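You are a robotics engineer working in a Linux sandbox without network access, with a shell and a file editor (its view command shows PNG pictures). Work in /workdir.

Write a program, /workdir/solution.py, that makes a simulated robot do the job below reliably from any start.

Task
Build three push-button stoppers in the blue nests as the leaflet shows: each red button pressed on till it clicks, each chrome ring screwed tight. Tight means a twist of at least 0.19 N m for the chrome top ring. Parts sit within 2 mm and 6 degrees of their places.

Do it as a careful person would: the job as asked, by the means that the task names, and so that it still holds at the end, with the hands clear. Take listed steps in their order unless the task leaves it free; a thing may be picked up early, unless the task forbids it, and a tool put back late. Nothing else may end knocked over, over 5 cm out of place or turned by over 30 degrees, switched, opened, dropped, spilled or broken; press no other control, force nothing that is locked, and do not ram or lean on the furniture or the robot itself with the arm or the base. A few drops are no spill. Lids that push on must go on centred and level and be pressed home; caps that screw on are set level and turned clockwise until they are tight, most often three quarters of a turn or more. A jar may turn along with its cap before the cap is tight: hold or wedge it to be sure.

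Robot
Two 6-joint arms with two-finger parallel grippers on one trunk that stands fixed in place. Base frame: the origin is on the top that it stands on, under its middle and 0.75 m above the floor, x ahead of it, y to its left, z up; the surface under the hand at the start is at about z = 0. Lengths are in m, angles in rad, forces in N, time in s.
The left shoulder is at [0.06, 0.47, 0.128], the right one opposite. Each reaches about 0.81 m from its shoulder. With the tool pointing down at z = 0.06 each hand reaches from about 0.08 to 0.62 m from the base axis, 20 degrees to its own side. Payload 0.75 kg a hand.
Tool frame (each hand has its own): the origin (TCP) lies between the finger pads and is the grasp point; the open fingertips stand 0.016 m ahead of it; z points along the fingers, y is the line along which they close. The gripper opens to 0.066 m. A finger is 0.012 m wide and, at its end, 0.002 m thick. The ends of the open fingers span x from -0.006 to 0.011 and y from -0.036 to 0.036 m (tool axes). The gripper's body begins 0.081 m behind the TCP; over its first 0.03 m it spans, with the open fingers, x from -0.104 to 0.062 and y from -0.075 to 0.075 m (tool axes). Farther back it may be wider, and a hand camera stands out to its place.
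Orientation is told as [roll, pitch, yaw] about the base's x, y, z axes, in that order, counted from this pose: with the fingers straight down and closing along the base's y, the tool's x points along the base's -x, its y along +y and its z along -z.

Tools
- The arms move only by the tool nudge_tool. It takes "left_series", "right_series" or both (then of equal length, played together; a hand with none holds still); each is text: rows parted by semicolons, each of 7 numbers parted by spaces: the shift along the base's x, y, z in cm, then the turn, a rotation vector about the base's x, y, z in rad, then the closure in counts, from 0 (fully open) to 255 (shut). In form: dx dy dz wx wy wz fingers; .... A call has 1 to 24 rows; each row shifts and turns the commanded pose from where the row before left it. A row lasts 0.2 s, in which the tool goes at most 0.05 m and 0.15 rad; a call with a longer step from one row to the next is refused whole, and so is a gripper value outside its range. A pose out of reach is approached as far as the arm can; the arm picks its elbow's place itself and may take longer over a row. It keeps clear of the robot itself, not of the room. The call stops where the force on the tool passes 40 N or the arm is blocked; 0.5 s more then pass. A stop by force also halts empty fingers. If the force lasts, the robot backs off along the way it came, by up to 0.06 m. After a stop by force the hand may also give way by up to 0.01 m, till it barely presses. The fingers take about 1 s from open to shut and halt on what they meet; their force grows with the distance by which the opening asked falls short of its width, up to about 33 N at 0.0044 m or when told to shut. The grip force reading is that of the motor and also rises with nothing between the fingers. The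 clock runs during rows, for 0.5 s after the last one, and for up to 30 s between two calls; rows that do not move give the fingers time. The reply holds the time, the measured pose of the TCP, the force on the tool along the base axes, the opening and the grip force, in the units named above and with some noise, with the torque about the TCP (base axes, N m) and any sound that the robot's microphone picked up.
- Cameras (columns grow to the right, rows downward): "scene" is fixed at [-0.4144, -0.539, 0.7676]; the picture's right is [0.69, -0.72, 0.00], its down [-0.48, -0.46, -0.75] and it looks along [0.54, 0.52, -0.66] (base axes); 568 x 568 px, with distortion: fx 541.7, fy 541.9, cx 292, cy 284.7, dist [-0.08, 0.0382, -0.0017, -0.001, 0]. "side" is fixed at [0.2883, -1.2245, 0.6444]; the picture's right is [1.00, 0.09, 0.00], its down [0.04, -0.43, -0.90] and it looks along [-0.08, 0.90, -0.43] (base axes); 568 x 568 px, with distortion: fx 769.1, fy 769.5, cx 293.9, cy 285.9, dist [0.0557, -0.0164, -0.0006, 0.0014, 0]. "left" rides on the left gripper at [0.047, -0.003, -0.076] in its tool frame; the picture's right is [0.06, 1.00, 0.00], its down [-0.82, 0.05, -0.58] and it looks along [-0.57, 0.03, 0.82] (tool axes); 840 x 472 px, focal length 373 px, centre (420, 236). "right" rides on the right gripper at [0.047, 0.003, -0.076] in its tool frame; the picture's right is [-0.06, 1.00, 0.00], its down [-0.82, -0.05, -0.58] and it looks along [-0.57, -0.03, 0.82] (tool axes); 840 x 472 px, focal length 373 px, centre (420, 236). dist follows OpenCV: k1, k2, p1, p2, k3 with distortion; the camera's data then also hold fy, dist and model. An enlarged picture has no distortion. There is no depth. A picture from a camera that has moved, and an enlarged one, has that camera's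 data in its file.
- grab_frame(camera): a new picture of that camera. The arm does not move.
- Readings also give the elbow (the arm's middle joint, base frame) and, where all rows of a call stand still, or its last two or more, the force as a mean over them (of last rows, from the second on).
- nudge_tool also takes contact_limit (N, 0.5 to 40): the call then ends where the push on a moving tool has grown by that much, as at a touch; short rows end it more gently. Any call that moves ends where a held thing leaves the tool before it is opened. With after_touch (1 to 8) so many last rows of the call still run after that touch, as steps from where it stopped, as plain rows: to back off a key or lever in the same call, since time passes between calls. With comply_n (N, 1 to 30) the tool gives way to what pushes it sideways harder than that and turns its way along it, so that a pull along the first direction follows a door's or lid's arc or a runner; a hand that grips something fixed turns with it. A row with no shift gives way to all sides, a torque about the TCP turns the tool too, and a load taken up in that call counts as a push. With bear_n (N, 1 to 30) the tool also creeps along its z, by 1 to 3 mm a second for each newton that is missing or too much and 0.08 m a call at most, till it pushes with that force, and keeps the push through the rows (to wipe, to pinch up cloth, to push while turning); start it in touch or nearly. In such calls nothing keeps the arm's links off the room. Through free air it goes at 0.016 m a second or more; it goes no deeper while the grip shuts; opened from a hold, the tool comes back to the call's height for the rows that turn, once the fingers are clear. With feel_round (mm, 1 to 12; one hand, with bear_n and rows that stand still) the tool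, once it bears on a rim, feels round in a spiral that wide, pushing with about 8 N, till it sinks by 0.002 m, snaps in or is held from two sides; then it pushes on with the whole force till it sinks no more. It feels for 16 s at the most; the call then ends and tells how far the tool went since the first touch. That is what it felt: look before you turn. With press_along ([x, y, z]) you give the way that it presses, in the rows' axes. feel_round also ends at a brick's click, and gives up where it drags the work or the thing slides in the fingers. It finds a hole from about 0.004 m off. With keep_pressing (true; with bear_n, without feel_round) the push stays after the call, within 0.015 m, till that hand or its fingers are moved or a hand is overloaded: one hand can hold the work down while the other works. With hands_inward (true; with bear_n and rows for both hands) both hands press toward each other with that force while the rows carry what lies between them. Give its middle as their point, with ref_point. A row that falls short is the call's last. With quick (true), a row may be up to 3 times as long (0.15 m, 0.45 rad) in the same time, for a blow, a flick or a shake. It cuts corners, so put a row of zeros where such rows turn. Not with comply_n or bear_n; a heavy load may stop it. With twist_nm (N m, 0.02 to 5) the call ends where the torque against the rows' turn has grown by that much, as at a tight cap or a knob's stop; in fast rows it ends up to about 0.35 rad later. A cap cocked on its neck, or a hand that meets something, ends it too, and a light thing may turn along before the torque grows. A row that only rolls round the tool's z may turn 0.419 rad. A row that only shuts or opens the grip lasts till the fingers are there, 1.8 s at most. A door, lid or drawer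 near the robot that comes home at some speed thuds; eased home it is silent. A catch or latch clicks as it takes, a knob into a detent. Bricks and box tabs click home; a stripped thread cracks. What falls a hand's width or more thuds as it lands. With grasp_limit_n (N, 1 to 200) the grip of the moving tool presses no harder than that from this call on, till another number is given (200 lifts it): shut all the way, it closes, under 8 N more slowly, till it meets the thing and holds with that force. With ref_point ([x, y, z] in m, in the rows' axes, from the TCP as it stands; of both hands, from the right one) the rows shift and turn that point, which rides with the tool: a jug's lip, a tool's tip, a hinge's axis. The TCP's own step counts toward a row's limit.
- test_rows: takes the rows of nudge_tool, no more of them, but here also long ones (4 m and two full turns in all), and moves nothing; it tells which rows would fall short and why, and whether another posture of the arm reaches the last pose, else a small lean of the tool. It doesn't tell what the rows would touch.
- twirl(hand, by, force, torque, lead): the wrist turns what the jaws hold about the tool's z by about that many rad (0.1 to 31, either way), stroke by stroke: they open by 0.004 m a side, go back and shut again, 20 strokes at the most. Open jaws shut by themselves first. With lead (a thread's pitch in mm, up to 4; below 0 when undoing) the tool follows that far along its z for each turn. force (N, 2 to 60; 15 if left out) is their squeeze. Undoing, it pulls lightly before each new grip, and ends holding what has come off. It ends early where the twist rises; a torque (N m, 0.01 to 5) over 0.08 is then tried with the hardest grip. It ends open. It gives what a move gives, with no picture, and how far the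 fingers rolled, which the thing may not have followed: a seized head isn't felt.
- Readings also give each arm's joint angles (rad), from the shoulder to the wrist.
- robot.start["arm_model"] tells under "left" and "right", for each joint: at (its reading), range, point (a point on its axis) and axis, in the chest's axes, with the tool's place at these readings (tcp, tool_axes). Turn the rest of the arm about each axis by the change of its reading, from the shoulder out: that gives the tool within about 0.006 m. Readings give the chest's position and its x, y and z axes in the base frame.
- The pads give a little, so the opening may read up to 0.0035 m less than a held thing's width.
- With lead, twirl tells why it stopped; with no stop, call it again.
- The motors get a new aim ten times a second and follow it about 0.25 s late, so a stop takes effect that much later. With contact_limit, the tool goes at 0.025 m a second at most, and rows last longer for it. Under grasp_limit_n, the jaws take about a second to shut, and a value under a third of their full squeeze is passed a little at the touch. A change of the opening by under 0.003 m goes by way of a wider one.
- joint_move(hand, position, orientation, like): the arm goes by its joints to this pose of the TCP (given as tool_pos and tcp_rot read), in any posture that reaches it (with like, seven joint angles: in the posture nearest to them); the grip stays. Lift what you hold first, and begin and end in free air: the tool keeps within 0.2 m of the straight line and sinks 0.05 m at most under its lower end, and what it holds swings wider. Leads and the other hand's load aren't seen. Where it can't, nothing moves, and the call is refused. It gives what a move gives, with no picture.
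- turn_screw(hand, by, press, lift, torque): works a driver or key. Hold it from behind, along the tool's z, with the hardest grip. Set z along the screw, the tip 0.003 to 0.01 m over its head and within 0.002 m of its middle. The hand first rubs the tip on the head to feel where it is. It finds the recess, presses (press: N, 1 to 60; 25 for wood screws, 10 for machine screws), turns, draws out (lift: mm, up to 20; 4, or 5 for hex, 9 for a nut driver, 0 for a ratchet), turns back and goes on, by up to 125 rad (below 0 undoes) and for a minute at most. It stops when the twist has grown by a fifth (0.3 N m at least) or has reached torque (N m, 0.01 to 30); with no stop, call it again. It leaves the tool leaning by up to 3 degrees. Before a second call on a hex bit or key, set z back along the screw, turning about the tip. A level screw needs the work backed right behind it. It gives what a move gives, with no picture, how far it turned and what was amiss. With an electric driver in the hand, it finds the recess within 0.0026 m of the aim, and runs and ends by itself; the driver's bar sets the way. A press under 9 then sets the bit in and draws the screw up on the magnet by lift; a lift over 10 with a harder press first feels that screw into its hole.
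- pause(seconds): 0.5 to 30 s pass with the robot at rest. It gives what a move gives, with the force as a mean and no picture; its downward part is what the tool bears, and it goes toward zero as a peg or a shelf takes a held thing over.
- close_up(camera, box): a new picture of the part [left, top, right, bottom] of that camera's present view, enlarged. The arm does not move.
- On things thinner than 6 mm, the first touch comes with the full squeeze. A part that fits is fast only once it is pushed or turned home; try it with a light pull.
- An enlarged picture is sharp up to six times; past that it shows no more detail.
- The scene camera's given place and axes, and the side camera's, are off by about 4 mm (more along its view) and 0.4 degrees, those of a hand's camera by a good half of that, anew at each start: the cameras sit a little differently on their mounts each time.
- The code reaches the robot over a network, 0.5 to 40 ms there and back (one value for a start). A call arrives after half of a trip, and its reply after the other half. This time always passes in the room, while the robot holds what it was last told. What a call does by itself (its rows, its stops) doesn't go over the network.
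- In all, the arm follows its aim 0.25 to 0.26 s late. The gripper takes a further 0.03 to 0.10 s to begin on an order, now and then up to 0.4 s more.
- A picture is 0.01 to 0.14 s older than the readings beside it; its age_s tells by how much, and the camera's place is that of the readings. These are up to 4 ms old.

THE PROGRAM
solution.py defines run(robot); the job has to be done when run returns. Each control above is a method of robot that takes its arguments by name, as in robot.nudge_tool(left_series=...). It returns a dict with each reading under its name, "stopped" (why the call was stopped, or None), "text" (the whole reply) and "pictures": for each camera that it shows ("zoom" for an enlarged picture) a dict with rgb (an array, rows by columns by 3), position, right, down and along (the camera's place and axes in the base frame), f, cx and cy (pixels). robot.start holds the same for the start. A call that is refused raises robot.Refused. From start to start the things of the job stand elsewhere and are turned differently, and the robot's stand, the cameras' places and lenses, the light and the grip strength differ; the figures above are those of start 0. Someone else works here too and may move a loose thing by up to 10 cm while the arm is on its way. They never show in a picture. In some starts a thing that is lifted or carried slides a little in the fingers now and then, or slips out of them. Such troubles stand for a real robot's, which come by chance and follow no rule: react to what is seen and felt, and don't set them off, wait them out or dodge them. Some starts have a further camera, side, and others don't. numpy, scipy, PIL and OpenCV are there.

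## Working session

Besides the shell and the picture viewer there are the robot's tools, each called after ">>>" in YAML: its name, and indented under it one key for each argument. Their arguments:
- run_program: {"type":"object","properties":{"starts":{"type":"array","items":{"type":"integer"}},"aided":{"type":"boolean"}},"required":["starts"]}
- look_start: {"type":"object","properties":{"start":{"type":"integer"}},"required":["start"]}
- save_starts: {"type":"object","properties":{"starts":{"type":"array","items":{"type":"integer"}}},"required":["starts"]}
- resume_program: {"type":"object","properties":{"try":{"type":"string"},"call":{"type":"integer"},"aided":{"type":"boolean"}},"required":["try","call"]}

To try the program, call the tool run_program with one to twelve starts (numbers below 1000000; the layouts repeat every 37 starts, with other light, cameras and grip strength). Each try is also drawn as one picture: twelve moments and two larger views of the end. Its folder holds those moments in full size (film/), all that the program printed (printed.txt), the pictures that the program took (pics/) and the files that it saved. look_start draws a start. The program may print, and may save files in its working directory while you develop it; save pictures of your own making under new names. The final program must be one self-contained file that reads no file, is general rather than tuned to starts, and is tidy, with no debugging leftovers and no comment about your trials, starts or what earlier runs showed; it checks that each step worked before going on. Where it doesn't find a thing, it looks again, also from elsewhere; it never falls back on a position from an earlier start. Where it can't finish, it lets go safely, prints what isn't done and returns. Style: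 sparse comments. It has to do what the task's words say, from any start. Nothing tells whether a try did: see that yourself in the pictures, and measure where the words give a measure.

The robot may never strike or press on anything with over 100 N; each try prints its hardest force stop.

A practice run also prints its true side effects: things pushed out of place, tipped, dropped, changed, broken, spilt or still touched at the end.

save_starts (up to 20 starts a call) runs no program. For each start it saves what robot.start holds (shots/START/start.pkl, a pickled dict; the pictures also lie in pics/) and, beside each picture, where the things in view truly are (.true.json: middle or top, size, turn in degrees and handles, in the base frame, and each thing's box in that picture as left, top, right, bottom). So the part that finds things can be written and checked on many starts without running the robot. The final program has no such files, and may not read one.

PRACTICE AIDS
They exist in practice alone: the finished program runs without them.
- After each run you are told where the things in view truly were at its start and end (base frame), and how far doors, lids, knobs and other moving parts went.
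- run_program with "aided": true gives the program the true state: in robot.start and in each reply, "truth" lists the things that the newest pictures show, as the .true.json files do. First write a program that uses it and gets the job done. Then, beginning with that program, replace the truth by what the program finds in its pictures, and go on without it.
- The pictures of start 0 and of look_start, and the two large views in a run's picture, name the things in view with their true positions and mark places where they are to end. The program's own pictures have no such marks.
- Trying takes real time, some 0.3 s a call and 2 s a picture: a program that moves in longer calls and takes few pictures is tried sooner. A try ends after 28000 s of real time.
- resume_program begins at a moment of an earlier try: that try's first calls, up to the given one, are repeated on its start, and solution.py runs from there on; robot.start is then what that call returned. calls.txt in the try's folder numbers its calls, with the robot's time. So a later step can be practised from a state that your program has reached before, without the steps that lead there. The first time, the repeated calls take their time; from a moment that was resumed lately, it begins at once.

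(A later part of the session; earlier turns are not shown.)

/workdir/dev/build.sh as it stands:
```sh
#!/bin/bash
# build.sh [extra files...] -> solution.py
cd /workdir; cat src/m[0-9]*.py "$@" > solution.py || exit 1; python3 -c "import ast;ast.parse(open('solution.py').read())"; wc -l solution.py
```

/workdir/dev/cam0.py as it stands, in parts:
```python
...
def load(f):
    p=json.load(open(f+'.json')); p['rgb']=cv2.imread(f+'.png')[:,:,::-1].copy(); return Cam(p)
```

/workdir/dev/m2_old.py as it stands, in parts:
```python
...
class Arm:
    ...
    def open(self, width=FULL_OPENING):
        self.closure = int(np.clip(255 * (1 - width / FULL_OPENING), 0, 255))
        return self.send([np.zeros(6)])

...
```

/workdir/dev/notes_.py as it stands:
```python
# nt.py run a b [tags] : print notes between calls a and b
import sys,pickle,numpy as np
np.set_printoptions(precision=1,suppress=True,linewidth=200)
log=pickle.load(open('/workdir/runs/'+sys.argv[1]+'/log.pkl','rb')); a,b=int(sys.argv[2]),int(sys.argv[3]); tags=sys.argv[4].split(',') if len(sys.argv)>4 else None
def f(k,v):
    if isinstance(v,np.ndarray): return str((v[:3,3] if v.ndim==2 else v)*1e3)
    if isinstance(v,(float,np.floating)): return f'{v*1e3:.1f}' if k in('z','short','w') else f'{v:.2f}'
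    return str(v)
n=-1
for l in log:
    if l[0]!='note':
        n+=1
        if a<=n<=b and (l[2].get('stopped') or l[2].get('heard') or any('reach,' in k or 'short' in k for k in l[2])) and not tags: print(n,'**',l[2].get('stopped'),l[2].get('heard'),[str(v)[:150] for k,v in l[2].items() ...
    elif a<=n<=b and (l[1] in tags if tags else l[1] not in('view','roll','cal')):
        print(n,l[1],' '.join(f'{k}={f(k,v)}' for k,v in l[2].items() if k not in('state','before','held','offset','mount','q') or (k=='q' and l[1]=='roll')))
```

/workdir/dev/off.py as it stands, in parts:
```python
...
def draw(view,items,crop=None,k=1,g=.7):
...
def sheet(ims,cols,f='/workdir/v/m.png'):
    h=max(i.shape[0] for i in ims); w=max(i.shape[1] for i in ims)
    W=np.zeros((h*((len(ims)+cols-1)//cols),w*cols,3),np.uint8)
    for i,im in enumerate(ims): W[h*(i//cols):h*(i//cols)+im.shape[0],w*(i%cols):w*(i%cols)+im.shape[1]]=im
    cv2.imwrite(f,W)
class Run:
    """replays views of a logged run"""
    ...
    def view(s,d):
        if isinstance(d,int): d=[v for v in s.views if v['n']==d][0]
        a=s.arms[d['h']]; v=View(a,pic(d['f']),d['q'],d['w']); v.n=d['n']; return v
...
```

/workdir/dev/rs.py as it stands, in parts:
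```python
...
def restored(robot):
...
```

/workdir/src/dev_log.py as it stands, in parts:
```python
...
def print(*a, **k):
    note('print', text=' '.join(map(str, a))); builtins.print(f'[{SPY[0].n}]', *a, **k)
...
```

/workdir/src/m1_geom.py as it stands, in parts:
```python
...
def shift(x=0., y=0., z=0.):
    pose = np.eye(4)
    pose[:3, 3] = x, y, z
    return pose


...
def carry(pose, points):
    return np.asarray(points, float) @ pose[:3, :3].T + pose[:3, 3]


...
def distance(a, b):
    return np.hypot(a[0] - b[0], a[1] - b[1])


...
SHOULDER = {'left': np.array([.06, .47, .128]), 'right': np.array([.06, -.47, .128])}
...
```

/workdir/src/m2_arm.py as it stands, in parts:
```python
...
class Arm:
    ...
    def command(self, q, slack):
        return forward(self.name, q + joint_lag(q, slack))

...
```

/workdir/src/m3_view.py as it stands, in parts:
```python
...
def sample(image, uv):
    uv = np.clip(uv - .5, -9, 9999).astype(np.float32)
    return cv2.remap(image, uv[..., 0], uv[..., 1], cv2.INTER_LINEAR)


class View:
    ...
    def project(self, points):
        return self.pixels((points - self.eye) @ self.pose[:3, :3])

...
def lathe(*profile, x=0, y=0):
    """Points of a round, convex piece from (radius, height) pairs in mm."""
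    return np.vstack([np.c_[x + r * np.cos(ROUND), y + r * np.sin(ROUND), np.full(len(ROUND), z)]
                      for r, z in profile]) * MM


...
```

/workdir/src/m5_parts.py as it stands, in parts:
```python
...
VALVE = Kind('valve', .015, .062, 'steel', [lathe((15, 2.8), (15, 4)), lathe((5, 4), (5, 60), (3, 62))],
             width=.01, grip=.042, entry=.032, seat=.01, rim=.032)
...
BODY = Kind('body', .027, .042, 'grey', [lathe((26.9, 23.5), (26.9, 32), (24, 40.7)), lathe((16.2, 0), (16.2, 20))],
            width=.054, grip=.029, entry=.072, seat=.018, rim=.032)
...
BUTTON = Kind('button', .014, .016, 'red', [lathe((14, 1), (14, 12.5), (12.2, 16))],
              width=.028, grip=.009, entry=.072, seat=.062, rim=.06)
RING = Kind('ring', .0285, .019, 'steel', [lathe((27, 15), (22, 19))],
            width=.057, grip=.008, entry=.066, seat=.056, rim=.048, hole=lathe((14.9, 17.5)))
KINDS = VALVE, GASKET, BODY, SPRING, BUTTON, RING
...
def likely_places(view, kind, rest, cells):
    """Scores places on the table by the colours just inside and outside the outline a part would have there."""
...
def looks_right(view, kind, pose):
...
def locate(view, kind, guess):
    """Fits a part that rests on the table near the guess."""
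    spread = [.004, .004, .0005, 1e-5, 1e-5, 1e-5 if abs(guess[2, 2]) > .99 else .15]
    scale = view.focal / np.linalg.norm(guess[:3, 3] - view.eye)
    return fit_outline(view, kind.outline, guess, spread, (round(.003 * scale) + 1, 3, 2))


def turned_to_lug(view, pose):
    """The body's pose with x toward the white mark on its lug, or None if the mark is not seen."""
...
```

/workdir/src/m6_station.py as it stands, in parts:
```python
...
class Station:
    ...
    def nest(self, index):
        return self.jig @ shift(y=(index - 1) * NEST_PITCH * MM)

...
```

>>> resume_program:
  try: "015_start7"
  call: 1164
  aided: true

```text
start 7: the program ran to its end; ended at 1900 s after 0 calls; force stops 0; side effects: none; picture: runs/016_start7/film.png
truly, at the start (base frame, m): white stopper valve middle [0.21, 0.22, 0.031], turned 138.0 degrees; orange valve gasket middle [0.365, 0.37, 0.036], turned -90.0 degrees; black stopper body middle [0.444, 0.436, 0.021], turned 18.0 degrees; small steel spring middle [0.284, -0.266, 0.011], turned -127.0 degrees; white stopper valve middle [0.101, 0.263, 0.031], turned 95.0 degrees; orange valve gasket middle [0.365, 0.3, 0.036], turned -90.0 degrees; black stopper body middle [0.426, 0.049, 0.021], turned -11.0 degrees; small steel spring middle [0.246, -0.264, 0.011], turned -3.0 degrees; white stopper valve middle [0.474, 0.314, 0.031], turned 78.0 degrees; orange valve gasket middle [0.365, 0.23, 0.036], turned -90.0 degrees; black stopper body middle [0.2, 0.447, 0.021], turned 3.0 degrees; small steel spring middle [0.478, -0.02, 0.011], turned 160.0 degrees; red push button middle [0.446, -0.198, 0.008], turned 95.0 degrees; chrome top ring middle [0.1, -0.03, 0.01], turned 14.0 degrees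; red push button middle [0.423, -0.065, 0.008], turned 136.0 degrees; chrome top ring middle [0.397, -0.46, 0.01], turned -44.0 degrees
truly, at the end (base frame, m): white stopper valve middle [0.325, -0.065, 0.041], turned 5.0 degrees; orange valve gasket middle [0.325, 0.105, 0.016], turned -155.0 degrees; black stopper body middle [0.322, -0.066, 0.039], turned -92.0 degrees; small steel spring middle [0.325, -0.066, 0.051], turned -129.0 degrees; orange valve gasket middle [0.325, 0.019, 0.016], turned 155.0 degrees; black stopper body middle [0.322, 0.02, 0.039], turned -89.0 degrees; small steel spring middle [0.246, -0.264, 0.011], turned -3.0 degrees; white stopper valve middle [0.325, 0.105, 0.041], turned 108.0 degrees; orange valve gasket middle [0.325, -0.065, 0.016], turned 110.0 degrees; black stopper body middle [0.2, 0.447, 0.021], turned 3.0 degrees; small steel spring middle [0.326, 0.02, 0.051], turned -99.0 degrees; red push button middle [0.446, -0.198, 0.008], turned 95.0 degrees; chrome top ring middle [0.1, -0.03, 0.01], turned 14.0 degrees; red push button middle [0.325, 0.02, 0.07], turned 92.0 degrees; chrome top ring middle [0.326, -0.066, 0.061], turned 174.0 degrees; red push button middle [0.325, -0.065, 0.07], turned -105.0 degrees
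Traceback (most recent call last):
  File "solution.py", line 1458, in run
    try: _run(Spy(robot))
         ~~~~^^^^^^^^^^^^
  File "solution.py", line 1386, in run
    job = restored(robot)
          ^^^^^^^^
NameError: name 'restored' is not defined

end 0 0
```

```bash
cd /workdir; [ -f dev/nt.py ] && mv dev/nt.py dev/notes_.py; rm -rf dev/__pycache__; sed -i 's/cat src\/m\[0-9\]\*.py "\$@" > solution.py;/cat src\/m[0-9]*.py "$@" > solution.py || exit 1;/' dev/build.sh; python3 dev/rs.py 015_start7 1164 && dev/build.sh src/t_tight.py src/dev_state.py src/dev_log.py; ls runs | tail -3
```

```text
state from call 1164
1478 solution.py
015_start6
015_start7
016_start7
```

>>> resume_program:
  try: "015_start7"
  call: 1164
  aided: true

```text
start 7: the program ran to its end; ended at 1995 s after 55 calls; force stops 0; side effects: none; picture: runs/017_start7/film.png
truly, at the start (base frame, m): white stopper valve middle [0.21, 0.22, 0.031], turned 138.0 degrees; orange valve gasket middle [0.365, 0.37, 0.036], turned -90.0 degrees; black stopper body middle [0.444, 0.436, 0.021], turned 18.0 degrees; small steel spring middle [0.284, -0.266, 0.011], turned -127.0 degrees; white stopper valve middle [0.101, 0.263, 0.031], turned 95.0 degrees; orange valve gasket middle [0.365, 0.3, 0.036], turned -90.0 degrees; black stopper body middle [0.426, 0.049, 0.021], turned -11.0 degrees; small steel spring middle [0.246, -0.264, 0.011], turned -3.0 degrees; white stopper valve middle [0.474, 0.314, 0.031], turned 78.0 degrees; orange valve gasket middle [0.365, 0.23, 0.036], turned -90.0 degrees; black stopper body middle [0.2, 0.447, 0.021], turned 3.0 degrees; small steel spring middle [0.478, -0.02, 0.011], turned 160.0 degrees; red push button middle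 [0.446, -0.198, 0.008], turned 95.0 degrees; chrome top ring middle [0.1, -0.03, 0.01], turned 14.0 degrees; red push button middle [0.423, -0.065, 0.008], turned 136.0 degrees; chrome top ring middle [0.397, -0.46, 0.01], turned -44.0 degrees
truly, at the end (base frame, m): orange valve gasket middle [0.325, 0.105, 0.016], turned -155.0 degrees; black stopper body middle [0.322, -0.066, 0.039], turned -92.0 degrees; black stopper body middle [0.321, 0.019, 0.039], turned -91.0 degrees; small steel spring middle [0.246, -0.264, 0.011], turned -3.0 degrees; white stopper valve middle [0.325, 0.105, 0.041], turned 108.0 degrees; black stopper body middle [0.2, 0.447, 0.021], turned 3.0 degrees; red push button middle [0.446, -0.198, 0.008], turned 95.0 degrees; chrome top ring middle [0.1, -0.03, 0.01], turned 14.0 degrees; red push button middle [0.325, 0.019, 0.07], turned 93.0 degrees; chrome top ring middle [0.326, -0.066, 0.061], turned 174.0 degrees; red push button middle [0.325, -0.065, 0.07], turned -105.0 degrees; chrome top ring middle [0.325, 0.019, 0.062], turned 51.0 degrees; leaflet middle [0.61, 0.016, 0.133], turned -90.0 degrees; box of gaskets middle [0.655, -0.45, 0.03], turned -87.0 degrees
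[9] s0 q5 -1.29 tw -0.05 w 55.4 [321.9  19.8  74. ] [0.21, -0.76, 7.9] 31.3   1918.9
[10] s0 q5 -0.00 tw -0.06 w 55.4 [322.   19.6  73.1] [1.31, -2.34, 10.29] 30.7   1920.8
[11] s0 q5 1.26 tw -0.11 w 55.4 [321.8  19.4  72.6] [2.19, -3.8, 9.66] 30.7   1922.8
[12] s0 q5 2.55 tw -0.08 w 55.4 [322.   19.4  71.8] [2.63, -4.26, 8.48] 30.7   1924.7
[22] s1 q5 -1.27 tw -0.06 w 55.4 [322.5  20.7  73. ] [-3.29, 4.61, 4.14] 30.8   1946.1
[23] s1 q5 0.01 tw -0.07 w 55.4 [322.3  19.8  72.1] [-3.41, 3.85, 8.31] 31.1   1948.0
[24] s1 q5 1.28 tw -0.11 w 55.4 [321.8  19.4  71.6] [1.14, -4.55, 9.78] 31.2   1950.0
[25] s1 q5 1.88 tw 0.38 w 54.1 [326.1  22.5  71.2] [4.7, -2.1, 2.3] 26.9 stopped in row 4 (left hand): the torque grew by the amount   1951.2
[37] more q5 -2.48 tw -0.26 w 55.3 [322.2  18.4  76.3] [-2.76, 2.58, 2.02] 31.0   1971.0
[38] more q5 -2.39 tw -0.40 w 55.3 [322.   17.5  75.9] [5.53, -12.47, 10.21] 30.9   1972.4
[39] more q5 -2.32 tw -0.95 w 55.3 [321.7  16.7  75.4] [4.7, -12.29, 9.47] 31.0   1973.7
[40] more q5 -2.23 tw -1.05 w 55.7 [321.2  16.3  75.6] [-2.38, 0.06, 0.99] 31.3   1975.1
[41] more q5 -2.12 tw -0.81 w 54.9 [319.3  14.7  75.4] [-0.34, -6.57, 2.13] 30.5   1976.4
[42] more q5 -2.03 tw -1.05 w 54.8 [317.9  12.8  75.4] [0.64, -11.29, 3.21] 29.8   1977.8
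[43] more q5 -1.90 tw -0.50 w 51.7 [315.1  11.3  75.2] [-0.09, -10.62, 5.18] 30.2   1979.1
[44] more q5 -1.78 tw -0.12 w 47.6 [311.7  10.5  75. ] [3.28, -18.56, 10.95] 30.2   1980.5
[45] more q5 -1.70 tw -0.39 w 46.0 [309.8   9.9  75.2] [-2.63, -10.96, 8.56] 26.1   1981.8
[46] more q5 -1.57 tw 0.01 w 40.1 [305.6   9.8  75.2] [-4.46, -9.22, 10.5] 26.9   1983.2
[47] more q5 -1.46 tw 0.08 w 33.4 [302.4  10.8  75.8] [-7.11, -6.91, 12.58] 30.5   1984.5
[48] more q5 -1.37 tw 0.02 w 0.2 [295.7   6.7  77. ] [-11.07, -5.14, 14.02] 22.3 stopped in row 4 (left hand): the held thing left the tool;   1986.3
[49] more q5 -1.27 tw 0.02 w 0.2 [295.6   6.8  77. ] [-2.59, 2.84, -0.74] 21.9   1987.6
[50] more q5 -1.17 tw -0.04 w 0.2 [295.5   6.9  77. ] [-1.81, 1.56, -0.38] 21.9   1989.0
[51] more q5 -1.07 tw -0.04 w 0.2 [295.7   7.3  77.6] [-4.39, 7.45, -1.68] 22.2   1990.3
[52] more q5 -0.97 tw -0.07 w 0.2 [295.6   6.3  77.6] [2.22, -5.11, 2.73] 22.2   1991.7
end 55 1995.4
```

```bash
cd /workdir
cat >> dev/off.py <<'E'
def truth_at(R,d):
    for j in range(d['i'],-1,-1):
        if R.log[j][0]=='grab_frame': return R.log[j][2].get('truth') or []
def parts_true(R,d):
    out=[]
    for o in truth_at(R,d):
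        for k in KINDS:
            if o['name'].endswith(k.name) and not(k is RING and 'spring' in o['name']): out.append((k,np.array(o['centre']),o))
    return out
def crop_at(v,point,half=70,k=2,items=(),text='',g=.6):
    u=v.project(np.array(point)); im=draw(v,items,(int(u[0])-half,int(u[1])-half,int(u[0])+half,int(u[1])+half),k,g).copy()
    cv2.putText(im,text,(3,13),0,.45,(0,255,255)); return im
KIND={k.name:k for k in KINDS}
E
cat > dev/m1.py <<'E'
from off import *
ims=[]
for r in sorted(glob.glob('/workdir/runs/'+sys.argv[1]+'*')):
    R=Run(os.path.basename(r))
    for d in R.views:
        t=d['tags'].get('sight>')
        if t and not t['ok']:
            k=KIND[t['kind']]; v=R.view(d); P=t['pose']
            near=[(round(distance(c,P[:3,3])*1e3),o['centre'][2]) for kk,c,o in parts_true(R,d) if kk is k]
            msg=''
            for rest in k.rests:
                cells=np.array(np.meshgrid(np.arange(-.03,.03,.002),np.arange(-.03,.03,.002),0)).reshape(3,-1).T+P[:3,3]*[1,1,0]
                for score,g in likely_places(v,k,rest,cells)[:1]:
                    f=locate(v,k,g); msg+=f' sc{score:.2f} sup{f.support:.2f} ok{looks_right(v,k,f.pose)}'
                    if k is BODY: msg+=f' lug{turned_to_lug(v,f.pose) is not None}'
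            print(len(ims),R.name,d['n'],k.name,(P[:3,3]*1e3).round(),min(near,default=None),msg)
            ims.append(crop_at(v,P[:3,3]+[0,0,.01],110,1,[(k.outline,P,(0,0,255))],f'{len(ims)} {k.name}'))
sheet(ims,7)
E
python3 dev/m1.py 015
```

```text
0 015_start0 265 gasket [271. 304.   6.] (17, 0.036)  sc1.00 sup0.83 okTrue sc0.96 sup0.32 okTrue
1 015_start0 335 body [307.  85.  -0.] (5, 0.021)  sc0.52 sup0.40 okTrue lugTrue
2 015_start0 406 body [290. 464.   0.] (4, 0.021)  sc0.66 sup0.49 okTrue lugTrue
3 015_start0 498 body [307.  84.   0.] (5, 0.021)  sc0.52 sup0.31 okTrue lugTrue
4 015_start1 194 gasket [298. 142.   0.] (42, 0.036) 
5 015_start1 246 gasket [337. 216.   0.] (40, 0.036) 
6 015_start1 251 gasket [298. 226.   6.] (29, 0.036)  sc1.00 sup0.85 okTrue sc0.89 sup0.27 okTrue
7 015_start1 257 gasket [337. 216.   0.] (40, 0.036) 
8 015_start2 276 gasket [363. 374.  34.] (4, 0.036)  sc1.00 sup0.90 okTrue sc0.91 sup0.31 okTrue
9 015_start3 348 body [398. 468.   0.] (11, 0.021)  sc0.59 sup0.45 okTrue lugTrue
10 015_start4 465 body [445. 530.  -1.] (75, 0.021) 
11 015_start4 476 body [445. 530.  -1.] (75, 0.021) 
12 015_start4 978 ring [ 277. -301.    0.] (162, 0.01)  sc1.00 sup0.36 okTrue
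13 015_start5 223 gasket [386. 207.   6.] (31, 0.036)  sc0.90 sup0.79 okTrue sc0.92 sup0.21 okTrue
14 015_start5 332 body [444. -16.  -1.] (9, 0.021)  sc0.51 sup0.47 okTrue lugTrue
15 015_start6 209 gasket [327. 254.   6.] (29, 0.036)  sc0.77 sup0.84 okTrue sc0.77 sup0.25 okTrue
16 015_start6 215 gasket [326. 327.   6.] (26, 0.036)  sc1.00 sup0.88 okTrue
17 015_start7 324 body [423.  52.  -0.] (4, 0.021)  sc0.71 sup0.49 okTrue lugTrue
18 015_start7 558 body [195. 451.  -1.] (6, 0.021)  sc0.55 sup0.40 okTrue lugTrue
19 015_start7 641 body [195. 451.  -0.] (6, 0.021)  sc0.43 sup0.44 okTrue lugTrue
20 015_start7 724 body [195. 451.  -0.] (6, 0.021)  sc0.46 sup0.39 okTrue lugTrue
21 015_start7 807 body [195. 451.  -0.] (6, 0.021)  sc0.49 sup0.40 okTrue lugTrue
```

View /workdir/v/m.png

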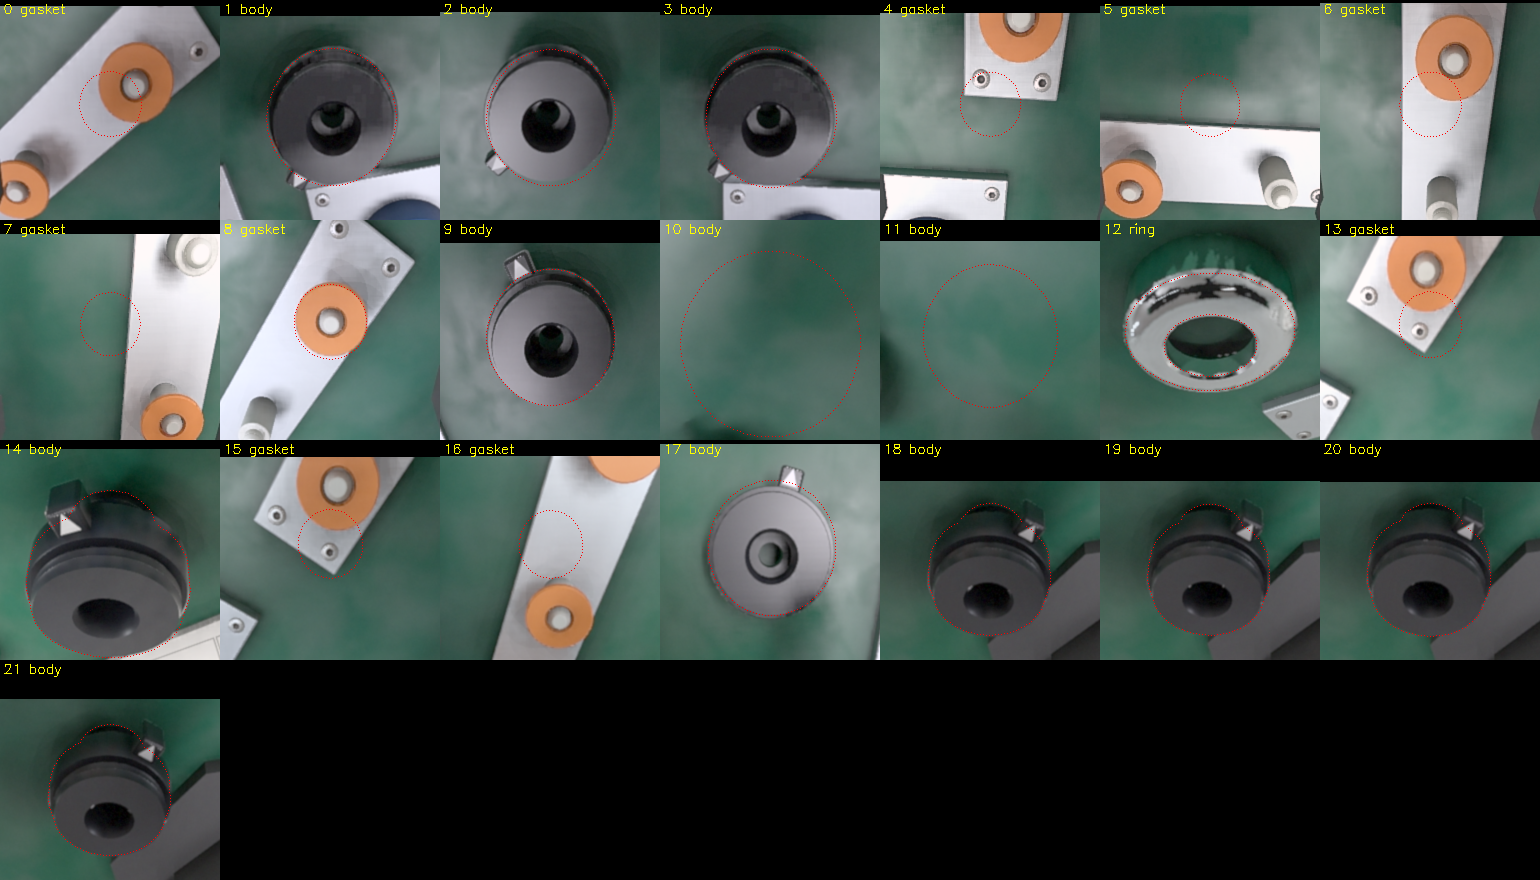

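```bash
cd /workdir; cat > dev/m2.py <<'E'
from off import *
np.set_printoptions(precision=2,suppress=True,linewidth=200)
for r in sorted(glob.glob('/workdir/runs/015*')):
    R=Run(os.path.basename(r)); S=R.S
    for hand in SHOULDER:
        D={k:[] for k in('body','valve','mat','sheen','plate')}
        for d in R.views:
            if d['h']!=hand: continue
            t=d['tags'].get('sight>')
            if not t and d['n']<40:
                v=R.view(d); L=np.log(cv2.GaussianBlur(v.image,(0,0),.7)+8)
                pts=carry(S.jig,[[x,y,.008] for x in(.033,.036) for y in np.arange(-.12,.12,.01)]); u=v.project(pts)[None]; c=sample(L,u)[0][sample(v.clear,u)[0]>.9]; D['plate'].append(c)
            if t and t['ok']:
                v=R.view(d); k=KIND[t['kind']]; L=np.log(cv2.GaussianBlur(v.image,(0,0),.7)+8)
                def g(P): u=v.project(carry(t['pose'],P))[None]; return sample(L,u)[0][sample(v.clear,u)[0]>.9]
                if k is BODY: D['body'].append(g(lathe((14,42),(20,42))))
                if k is VALVE: D['valve'].append(g(lathe((11,4),(2,62))))
                if k in(BODY,BUTTON,RING) and t['pose'][2,3]<.004:
                    c=g(lathe((45,0),(55,0))); c=c[(c[:,1]-c[:,0]>np.percentile(c[:,1]-c[:,0],25))] if len(c) else c; D['mat'].append(c)
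        o=f'{R.name[4:]} {hand[0]} wb{R.arms[hand].white_balance}'
        for k in('body','valve','plate','mat'):
            if D[k]:
                c=np.vstack(D[k]); o+=f' | {k} g-r {np.percentile(c[:,1]-c[:,0],[3,50,97] if k!="mat" else [8,20,50])}'+(f' g-b {np.median(c[:,1]-c[:,2]):.2f}')
        print(o)
E
python3 dev/m2.py; python3 - <<'E'
import pickle,numpy as np,glob
np.set_printoptions(precision=1,suppress=True,linewidth=200)
for f in sorted(glob.glob('/workdir/runs/015*/log.pkl')):
    n=-1; o=[]
    for l in pickle.load(open(f,'rb')):
        if l[0]!='note': n+=1
        elif l[1]=='hold':
            g=np.linalg.inv(l[2]['before'])@[.002,0,.012,1]; d=(l[2]['held']@g)[:3]-[.002,0,.012]
            if np.linalg.norm(d)>.0018 or abs(l[2]['d'][4])>.05: o.append(f"{n}{l[2]['kind'][:3]}{d[[0,2]]*1e3}{np.degrees(l[2]['d'][4]):.0f}")
    print(f[18:24],' '.join(o))
E
```

```text
start0 l wb[0.97 0.97 1.06] | body g-r [-0.05 -0.02 -0.  ] g-b -0.10 | valve g-r [-0.02 -0.01  0.03] g-b -0.09 | plate g-r [-0.    0.    0.48] g-b -0.11 | mat g-r [0.39 0.43 0.52] g-b 0.15
start0 r wb[0.93 1.   1.08] | body g-r [-0.03 -0.01  0.02] g-b -0.06 | valve g-r [0.02 0.03 0.08] g-b -0.06 | plate g-r [0.03 0.04 0.54] g-b -0.07 | mat g-r [0.43 0.5  0.58] g-b 0.18
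start1 l wb[1.08 0.97 0.97] | body g-r [-0.02 -0.    0.03] g-b -0.06 | valve g-r [-0.02 -0.01  0.02] g-b -0.04 | plate g-r [-0.01  0.    0.5 ] g-b -0.05 | mat g-r [0.36 0.42 0.51] g-b 0.16
start1 r wb[0.98 0.98 1.03] | body g-r [-0.02  0.    0.02] g-b -0.06 | valve g-r [0.   0.01 0.04] g-b -0.05 | plate g-r [-0.    0.03  0.53] g-b -0.05 | mat g-r [0.31 0.44 0.53] g-b 0.18
start2 l wb[0.99 0.96 1.06] | body g-r [-0.    0.02  0.04] g-b -0.11 | valve g-r [0.02 0.03 0.05] g-b -0.11 | plate g-r [0.03 0.04 0.52] g-b -0.11 | mat g-r [0.32 0.49 0.57] g-b 0.14
start2 r wb[0.94 0.97 1.1 ] | body g-r [-0.05 -0.03 -0.01] g-b -0.08 | plate g-r [-0.01 -0.01  0.48] g-b -0.08 | mat g-r [0.4  0.44 0.53] g-b 0.16
start3 l wb[0.99 0.95 1.07] | body g-r [-0.05 -0.02  0.  ] g-b -0.09 | valve g-r [-0.03 -0.02  0.01] g-b -0.10 | plate g-r [-0.01 -0.    0.47] g-b -0.10 | mat g-r [0.36 0.42 0.5 ] g-b 0.13
start3 r wb[0.98 0.98 1.05] | plate g-r [0.02 0.03 0.52] g-b -0.07 | mat g-r [0.5  0.53 0.63] g-b 0.20
start4 l wb[0.94 0.98 1.08] | body g-r [-0.04 -0.02  0.  ] g-b -0.07 | valve g-r [-0.01  0.    0.04] g-b -0.08 | plate g-r [0.01 0.01 0.5 ] g-b -0.08 | mat g-r [0.39 0.43 0.53] g-b 0.16
start4 r wb[0.96 1.   1.05] | body g-r [-0.02  0.    0.02] g-b -0.04 | plate g-r [0.02 0.03 0.52] g-b -0.03 | mat g-r [0.42 0.5  0.59] g-b 0.21
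start5 l wb[1.04 0.98 0.98] | body g-r [-0.02 -0.01  0.01] g-b -0.04 | valve g-r [-0.06 -0.01  0.01] g-b -0.03 | plate g-r [-0.    0.01  0.5 ] g-b -0.04 | mat g-r [0.24 0.36 0.51] g-b 0.17
start5 r wb[1.08 0.98 0.95] | body g-r [-0.02 -0.    0.02] g-b -0.06 | plate g-r [-0.01  0.01  0.51] g-b -0.04 | mat g-r [0.39 0.47 0.58] g-b 0.19
start6 l wb[0.94 0.99 1.08] | body g-r [-0.    0.02  0.04] g-b -0.05 | valve g-r [0.03 0.04 0.07] g-b -0.07 | plate g-r [0.04 0.05 0.53] g-b -0.07 | mat g-r [0.32 0.4  0.52] g-b 0.16
start6 r wb[1.   0.94 1.07] | plate g-r [-0.07 -0.06  0.43] g-b -0.09 | mat g-r [0.33 0.44 0.51] g-b 0.17
start7 l wb[1.   0.96 1.05] | body g-r [-0.04 -0.02 -0.  ] g-b -0.07 | valve g-r [-0.03 -0.02 -0.01] g-b -0.07 | plate g-r [-0.01 -0.    0.49] g-b -0.08 | mat g-r [0.18 0.32 0.47] g-b 0.17
start7 r wb[0.96 0.98 1.06] | body g-r [-0.03 -0.01  0.01] g-b -0.07 | plate g-r [0.02 0.02 0.52] g-b -0.07 | mat g-r [0.45 0.49 0.59] g-b 0.18
start0 671spr[ 1.4 -3.9]0
start1 510spr[ 0.5 -2.1]1 638rin[0.3 1.8]1
start2 
start3 168gas[-1.7  1.4]1 271bod[ 1.6 -1.5]-1 481spr[ 0.3 -2.1]2 727rin[-0.9  0.9]-4
start4 866rin[-0.6  2. ]1
start5 426bod[ 1.8 -1.5]-1
start6 942rin[-0.6  0.3]-4
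start7 
```

```bash
cd /workdir; cat > dev/m3.py <<'E'
from off import *
ims=[]
for r in sys.argv[1:]:
    R=Run(r); S=R.S; seen={}
    for d in R.views:
        t=d['tags'].get('inspect>')
        if t and t['index']==int(r[-1])%3:
            k=KIND[t['kind']]; v=R.view(d); N=S.nest(t['index']); P=N@shift(z=k.seat)
            ims.append(crop_at(v,carry(N,[0,0,.045]),125,1,[(k.outline,P,(0,255,255))],f'{r[4:]} {k.name}'))
sheet(ims,6)
E
python3 dev/m3.py 015_start3 015_start4 015_start5 015_start6
```

```text
(no output)
```

View /workdir/v/m.png

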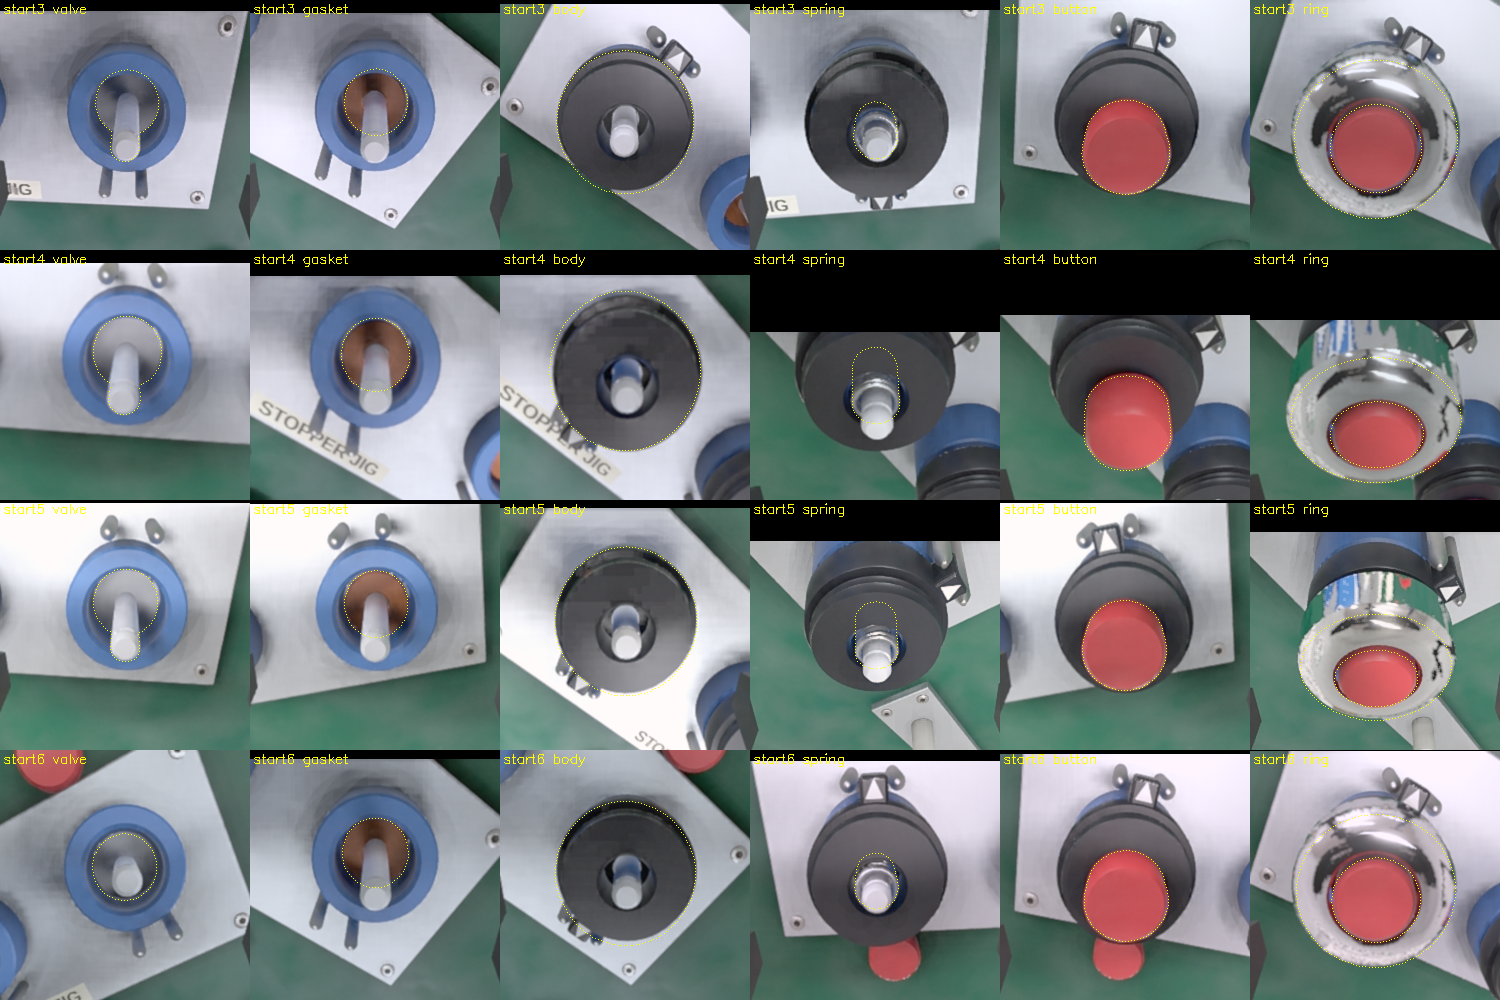

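```bash
cd /workdir; python3 dev/notes_.py 015_start6 440 572 pick,descend\>,line_up\>,let_go,print | cut -c1-170 | tail -22; python3 dev/notes_.py 015_start7 820 920 pick,descend\>,line_up\>,hold,print | cut -c1-170 | head -24
python3 - <<'E'
import pickle,numpy as np,glob,collections
np.set_printoptions(precision=1,suppress=True,linewidth=200)
D=collections.defaultdict(list); L=[]
for f in sorted(glob.glob('/workdir/runs/015*/log.pkl')):
    n=-1; last=None
    for l in pickle.load(open(f,'rb')):
        if l[0]!='note': n+=1
        elif l[1]=='pick': k=l[2]['kind']; direct=l[2]['target'][2]>.005; lean=l[2]['lean']; last=None
        elif l[1]=='line_up>': last=l[2]['miss']; L.append(np.linalg.norm(last[:2]))
        elif l[1]=='descend>' and last is not None and direct: D[k].append(f"{l[2]['z']*1e3:.0f}"+(f"!{f[23]}:{n}/{lean}" if l[2]['short']>.005 else '')); last=None
        elif l[1]=='press>' and not l[2]['ok']: D[k].append('nosnap')
for k,v in D.items(): print(k,' '.join(v))
print(np.percentile(L,[50,90,99])*1e3)
E
```

```text
451 descend> short=0.6 z=16.6 miss=[-0.1  0.3  0.6]
451 let_go kind=body
455 pick kind=body arm=left yaw=0.26 lean=-0.25 put_yaw=0 cost=3.87 target=[274.6 152.9  18. ]
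464 descend> short=1.0 z=29.5 miss=[-0.   0.4  1. ]
476 line_up> miss=[-0.1 -0.2 -1. ] tilt=[-8.9 -1.1 -1.8]
489 descend> short=7.4 z=23.4 miss=[ 1.3 -1.2  7.4]
500 line_up> miss=[ 1.3 -0.2 -0.1] tilt=[-1.1 -0.9 -0.5]
514 descend> short=5.4 z=21.4 miss=[ 3.1 -2.   5.4]
521 line_up> miss=[0.3 0.2 2.2] tilt=[-6.9 -3.9  0.9]
535 descend> short=7.0 z=23.0 miss=[ 1.4 -1.4  7. ]
542 line_up> miss=[-0.5  0.1  0.7] tilt=[ 1.5  6.1 -9.8]
555 descend> short=7.6 z=23.6 miss=[ 1.3 -1.1  7.6]
563 line_up> miss=[-0.4  0.2  1.2] tilt=[ 2.1  1.2 -2.8]
567 descend> short=0.9 z=-0.1 miss=[ 0.1 -0.5  0.9]
567 let_go kind=body
570 print text=a body does not go in
570 pick kind=body arm=left yaw=5.76 lean=0 put_yaw=0 cost=1.25 target=[274.6 152.9  18. ]
821 hold kind=spring slid=False d=[-0.2  0.   0.2  0.5 -2.3 -0. ]
825 hold kind=spring slid=True d=[-0.5 -0.   0.9  0.  -9.7 -0. ]
827 hold kind=spring slid=False d=[ 0.2  0.1 -0.6 -0.2  4.9 -0. ]
830 line_up> miss=[-0.6 -0.2  0.5] tilt=[6.5 1.3 1.2]
831 hold kind=spring slid=False d=[ 0.  -0.  -0.1 -0.1  0.1  0. ]
836 descend> short=0.6 z=51.5 miss=[-0.1  0.1  0.6]
840 pick kind=spring arm=right yaw=0.79 lean=0.50 put_yaw=1.05 cost=3.85 target=[322.6  20.2  40. ]
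848 descend> short=-0.3 z=15.0 miss=[ 0.5  0.1 -0.3]
850 hold kind=spring slid=False d=[-0.2 -0.  -0.1  0.1 -1.  -0. ]
854 hold kind=spring slid=False d=[ 0.5  0.2  0.1 -0.1 -2.8  0.1]
856 hold kind=spring slid=True d=[ 0.   0.2 -1.5  0.   1.3  0. ]
860 line_up> miss=[ 0.4 -0.5 -0. ] tilt=[ 5.3 -5.7  2.5]
861 hold kind=spring slid=False d=[ 0.1 -0.  -0.3  0.1  0.4 -0. ]
863 descend> short=19.6 z=74.5 miss=[ 1.1  0.7 19.6]
865 hold kind=spring slid=False d=[ 0.1  0.1 -0.2  0.   1.4 -0. ]
867 hold kind=spring slid=False d=[ 0.1  0.  -0.2  0.1  1.5 -0. ]
873 line_up> miss=[ 0.3 -0.6 -0.4] tilt=[ 5.   6.3 -4.2]
874 hold kind=spring slid=False d=[ 0.1  0.  -0.1 -0.1  1.7  0.1]
876 descend> short=20.0 z=75.1 miss=[ 1.3  0.8 20. ]
878 hold kind=spring slid=False d=[ 0.1 -0.  -0.1 -0.   0.4 -0. ]
880 hold kind=spring slid=False d=[-0.1 -0.   0.1 -0.   1.2  0. ]
887 line_up> miss=[ 0.1  0.7 -0.4] tilt=[ 7.3 -6.5  6.4]
888 hold kind=spring slid=False d=[-0.1 -0.   0.2  0.   0.5 -0. ]
890 descend> short=19.1 z=74.1 miss=[ 0.6  1.5 19.1]
valve 10 9 9 9 8 9 9 9 9 8 9 9 10 9 10 10 32!5:171/0 9 9 37!6:126/-0.25 9 9 9 10 15!7:162/-0.25 10 9
gasket 33 37 36 34 73!1:349/0 63!1:364/0 38 38 36 37 37 37 38 40 38 36 35 37 40 34 38 37 39 40 38
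body 17 17 18 17 17 18 56!2:381/0 17 17 67!3:279/0 16 17 18 18 17 17 58!5:384/0 17 17 18 67!6:349/0 30!6:369/0 58!6:382/0 18 17 23!6:489/-0.25 21!6:514/-0.25 23!6:535/-0.25 24!6:555/-0.25 -0 18 17 17
spring 52 50 57 53 57 51 55 55 50 53 54 76!4:609/0 75!4:620/0 70!4:632/0 53 73!4:678/0.5 73!4:691/0.5 72!4:702/0.5 57 53 73!5:509/0 51 54 55 53 50 53 51 74!7:863/0.5 75!7:876/0.5 74!7:890/0.5 74!7:900/0.5 4 52
button 62 62 71!0:777/0.25 76!0:787/0.25 63 62 62 62 62 61 62 61 62 62 62 62 62 62 61 62 75!6:755/0.25 61 62 61 61
ring 55 56 57 56 55 56 58 57 55 57 55 56 57 57 56 57 63!5:953/0.5 58 55 57 57 55 57
[0.5 0.7 1.6]
```

```bash
cd /workdir; cat > dev/m4.py <<'E'
# m4.py run:a:b:half[:nest] ... crops of views between calls, centred on the TCP (or a nest), with the held outline
from off import *
ims=[]
for a in sys.argv[2:]:
    r,lo,hi,half,*at=a.split(':'); R=Run(r)
    for d in R.views:
        if int(lo)<=d['n']<=int(hi):
            v=R.view(d); t=d['tags'].get('hold'); items=[(KIND[t['kind']].outline,v.tool@t['held'],(0,255,255))] if t else []
            t=d['tags'].get('sight>')
            if t: items=[(KIND[t['kind']].outline,t['pose'],(0,0,255))]
            p=carry(v.tool,[0,0,.02]) if not at else np.array([float(x) for x in at[0].split(',')])
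            u=v.project(p)
            if -50<u[0]<890 and -50<u[1]<520: ims.append(crop_at(v,p,int(half),250/(2*int(half)),items,f'{r[9:]} {d["n"]}'))
sheet(ims[:24],int(sys.argv[1]))
E
python3 dev/m4.py 6 015_start6:462:500:150 015_start7:835:865:70 015_start1:236:245:100:.231,-.083,.012 015_start1:322:360:50:.231,-.083,.012
```

```text
(no output)
```

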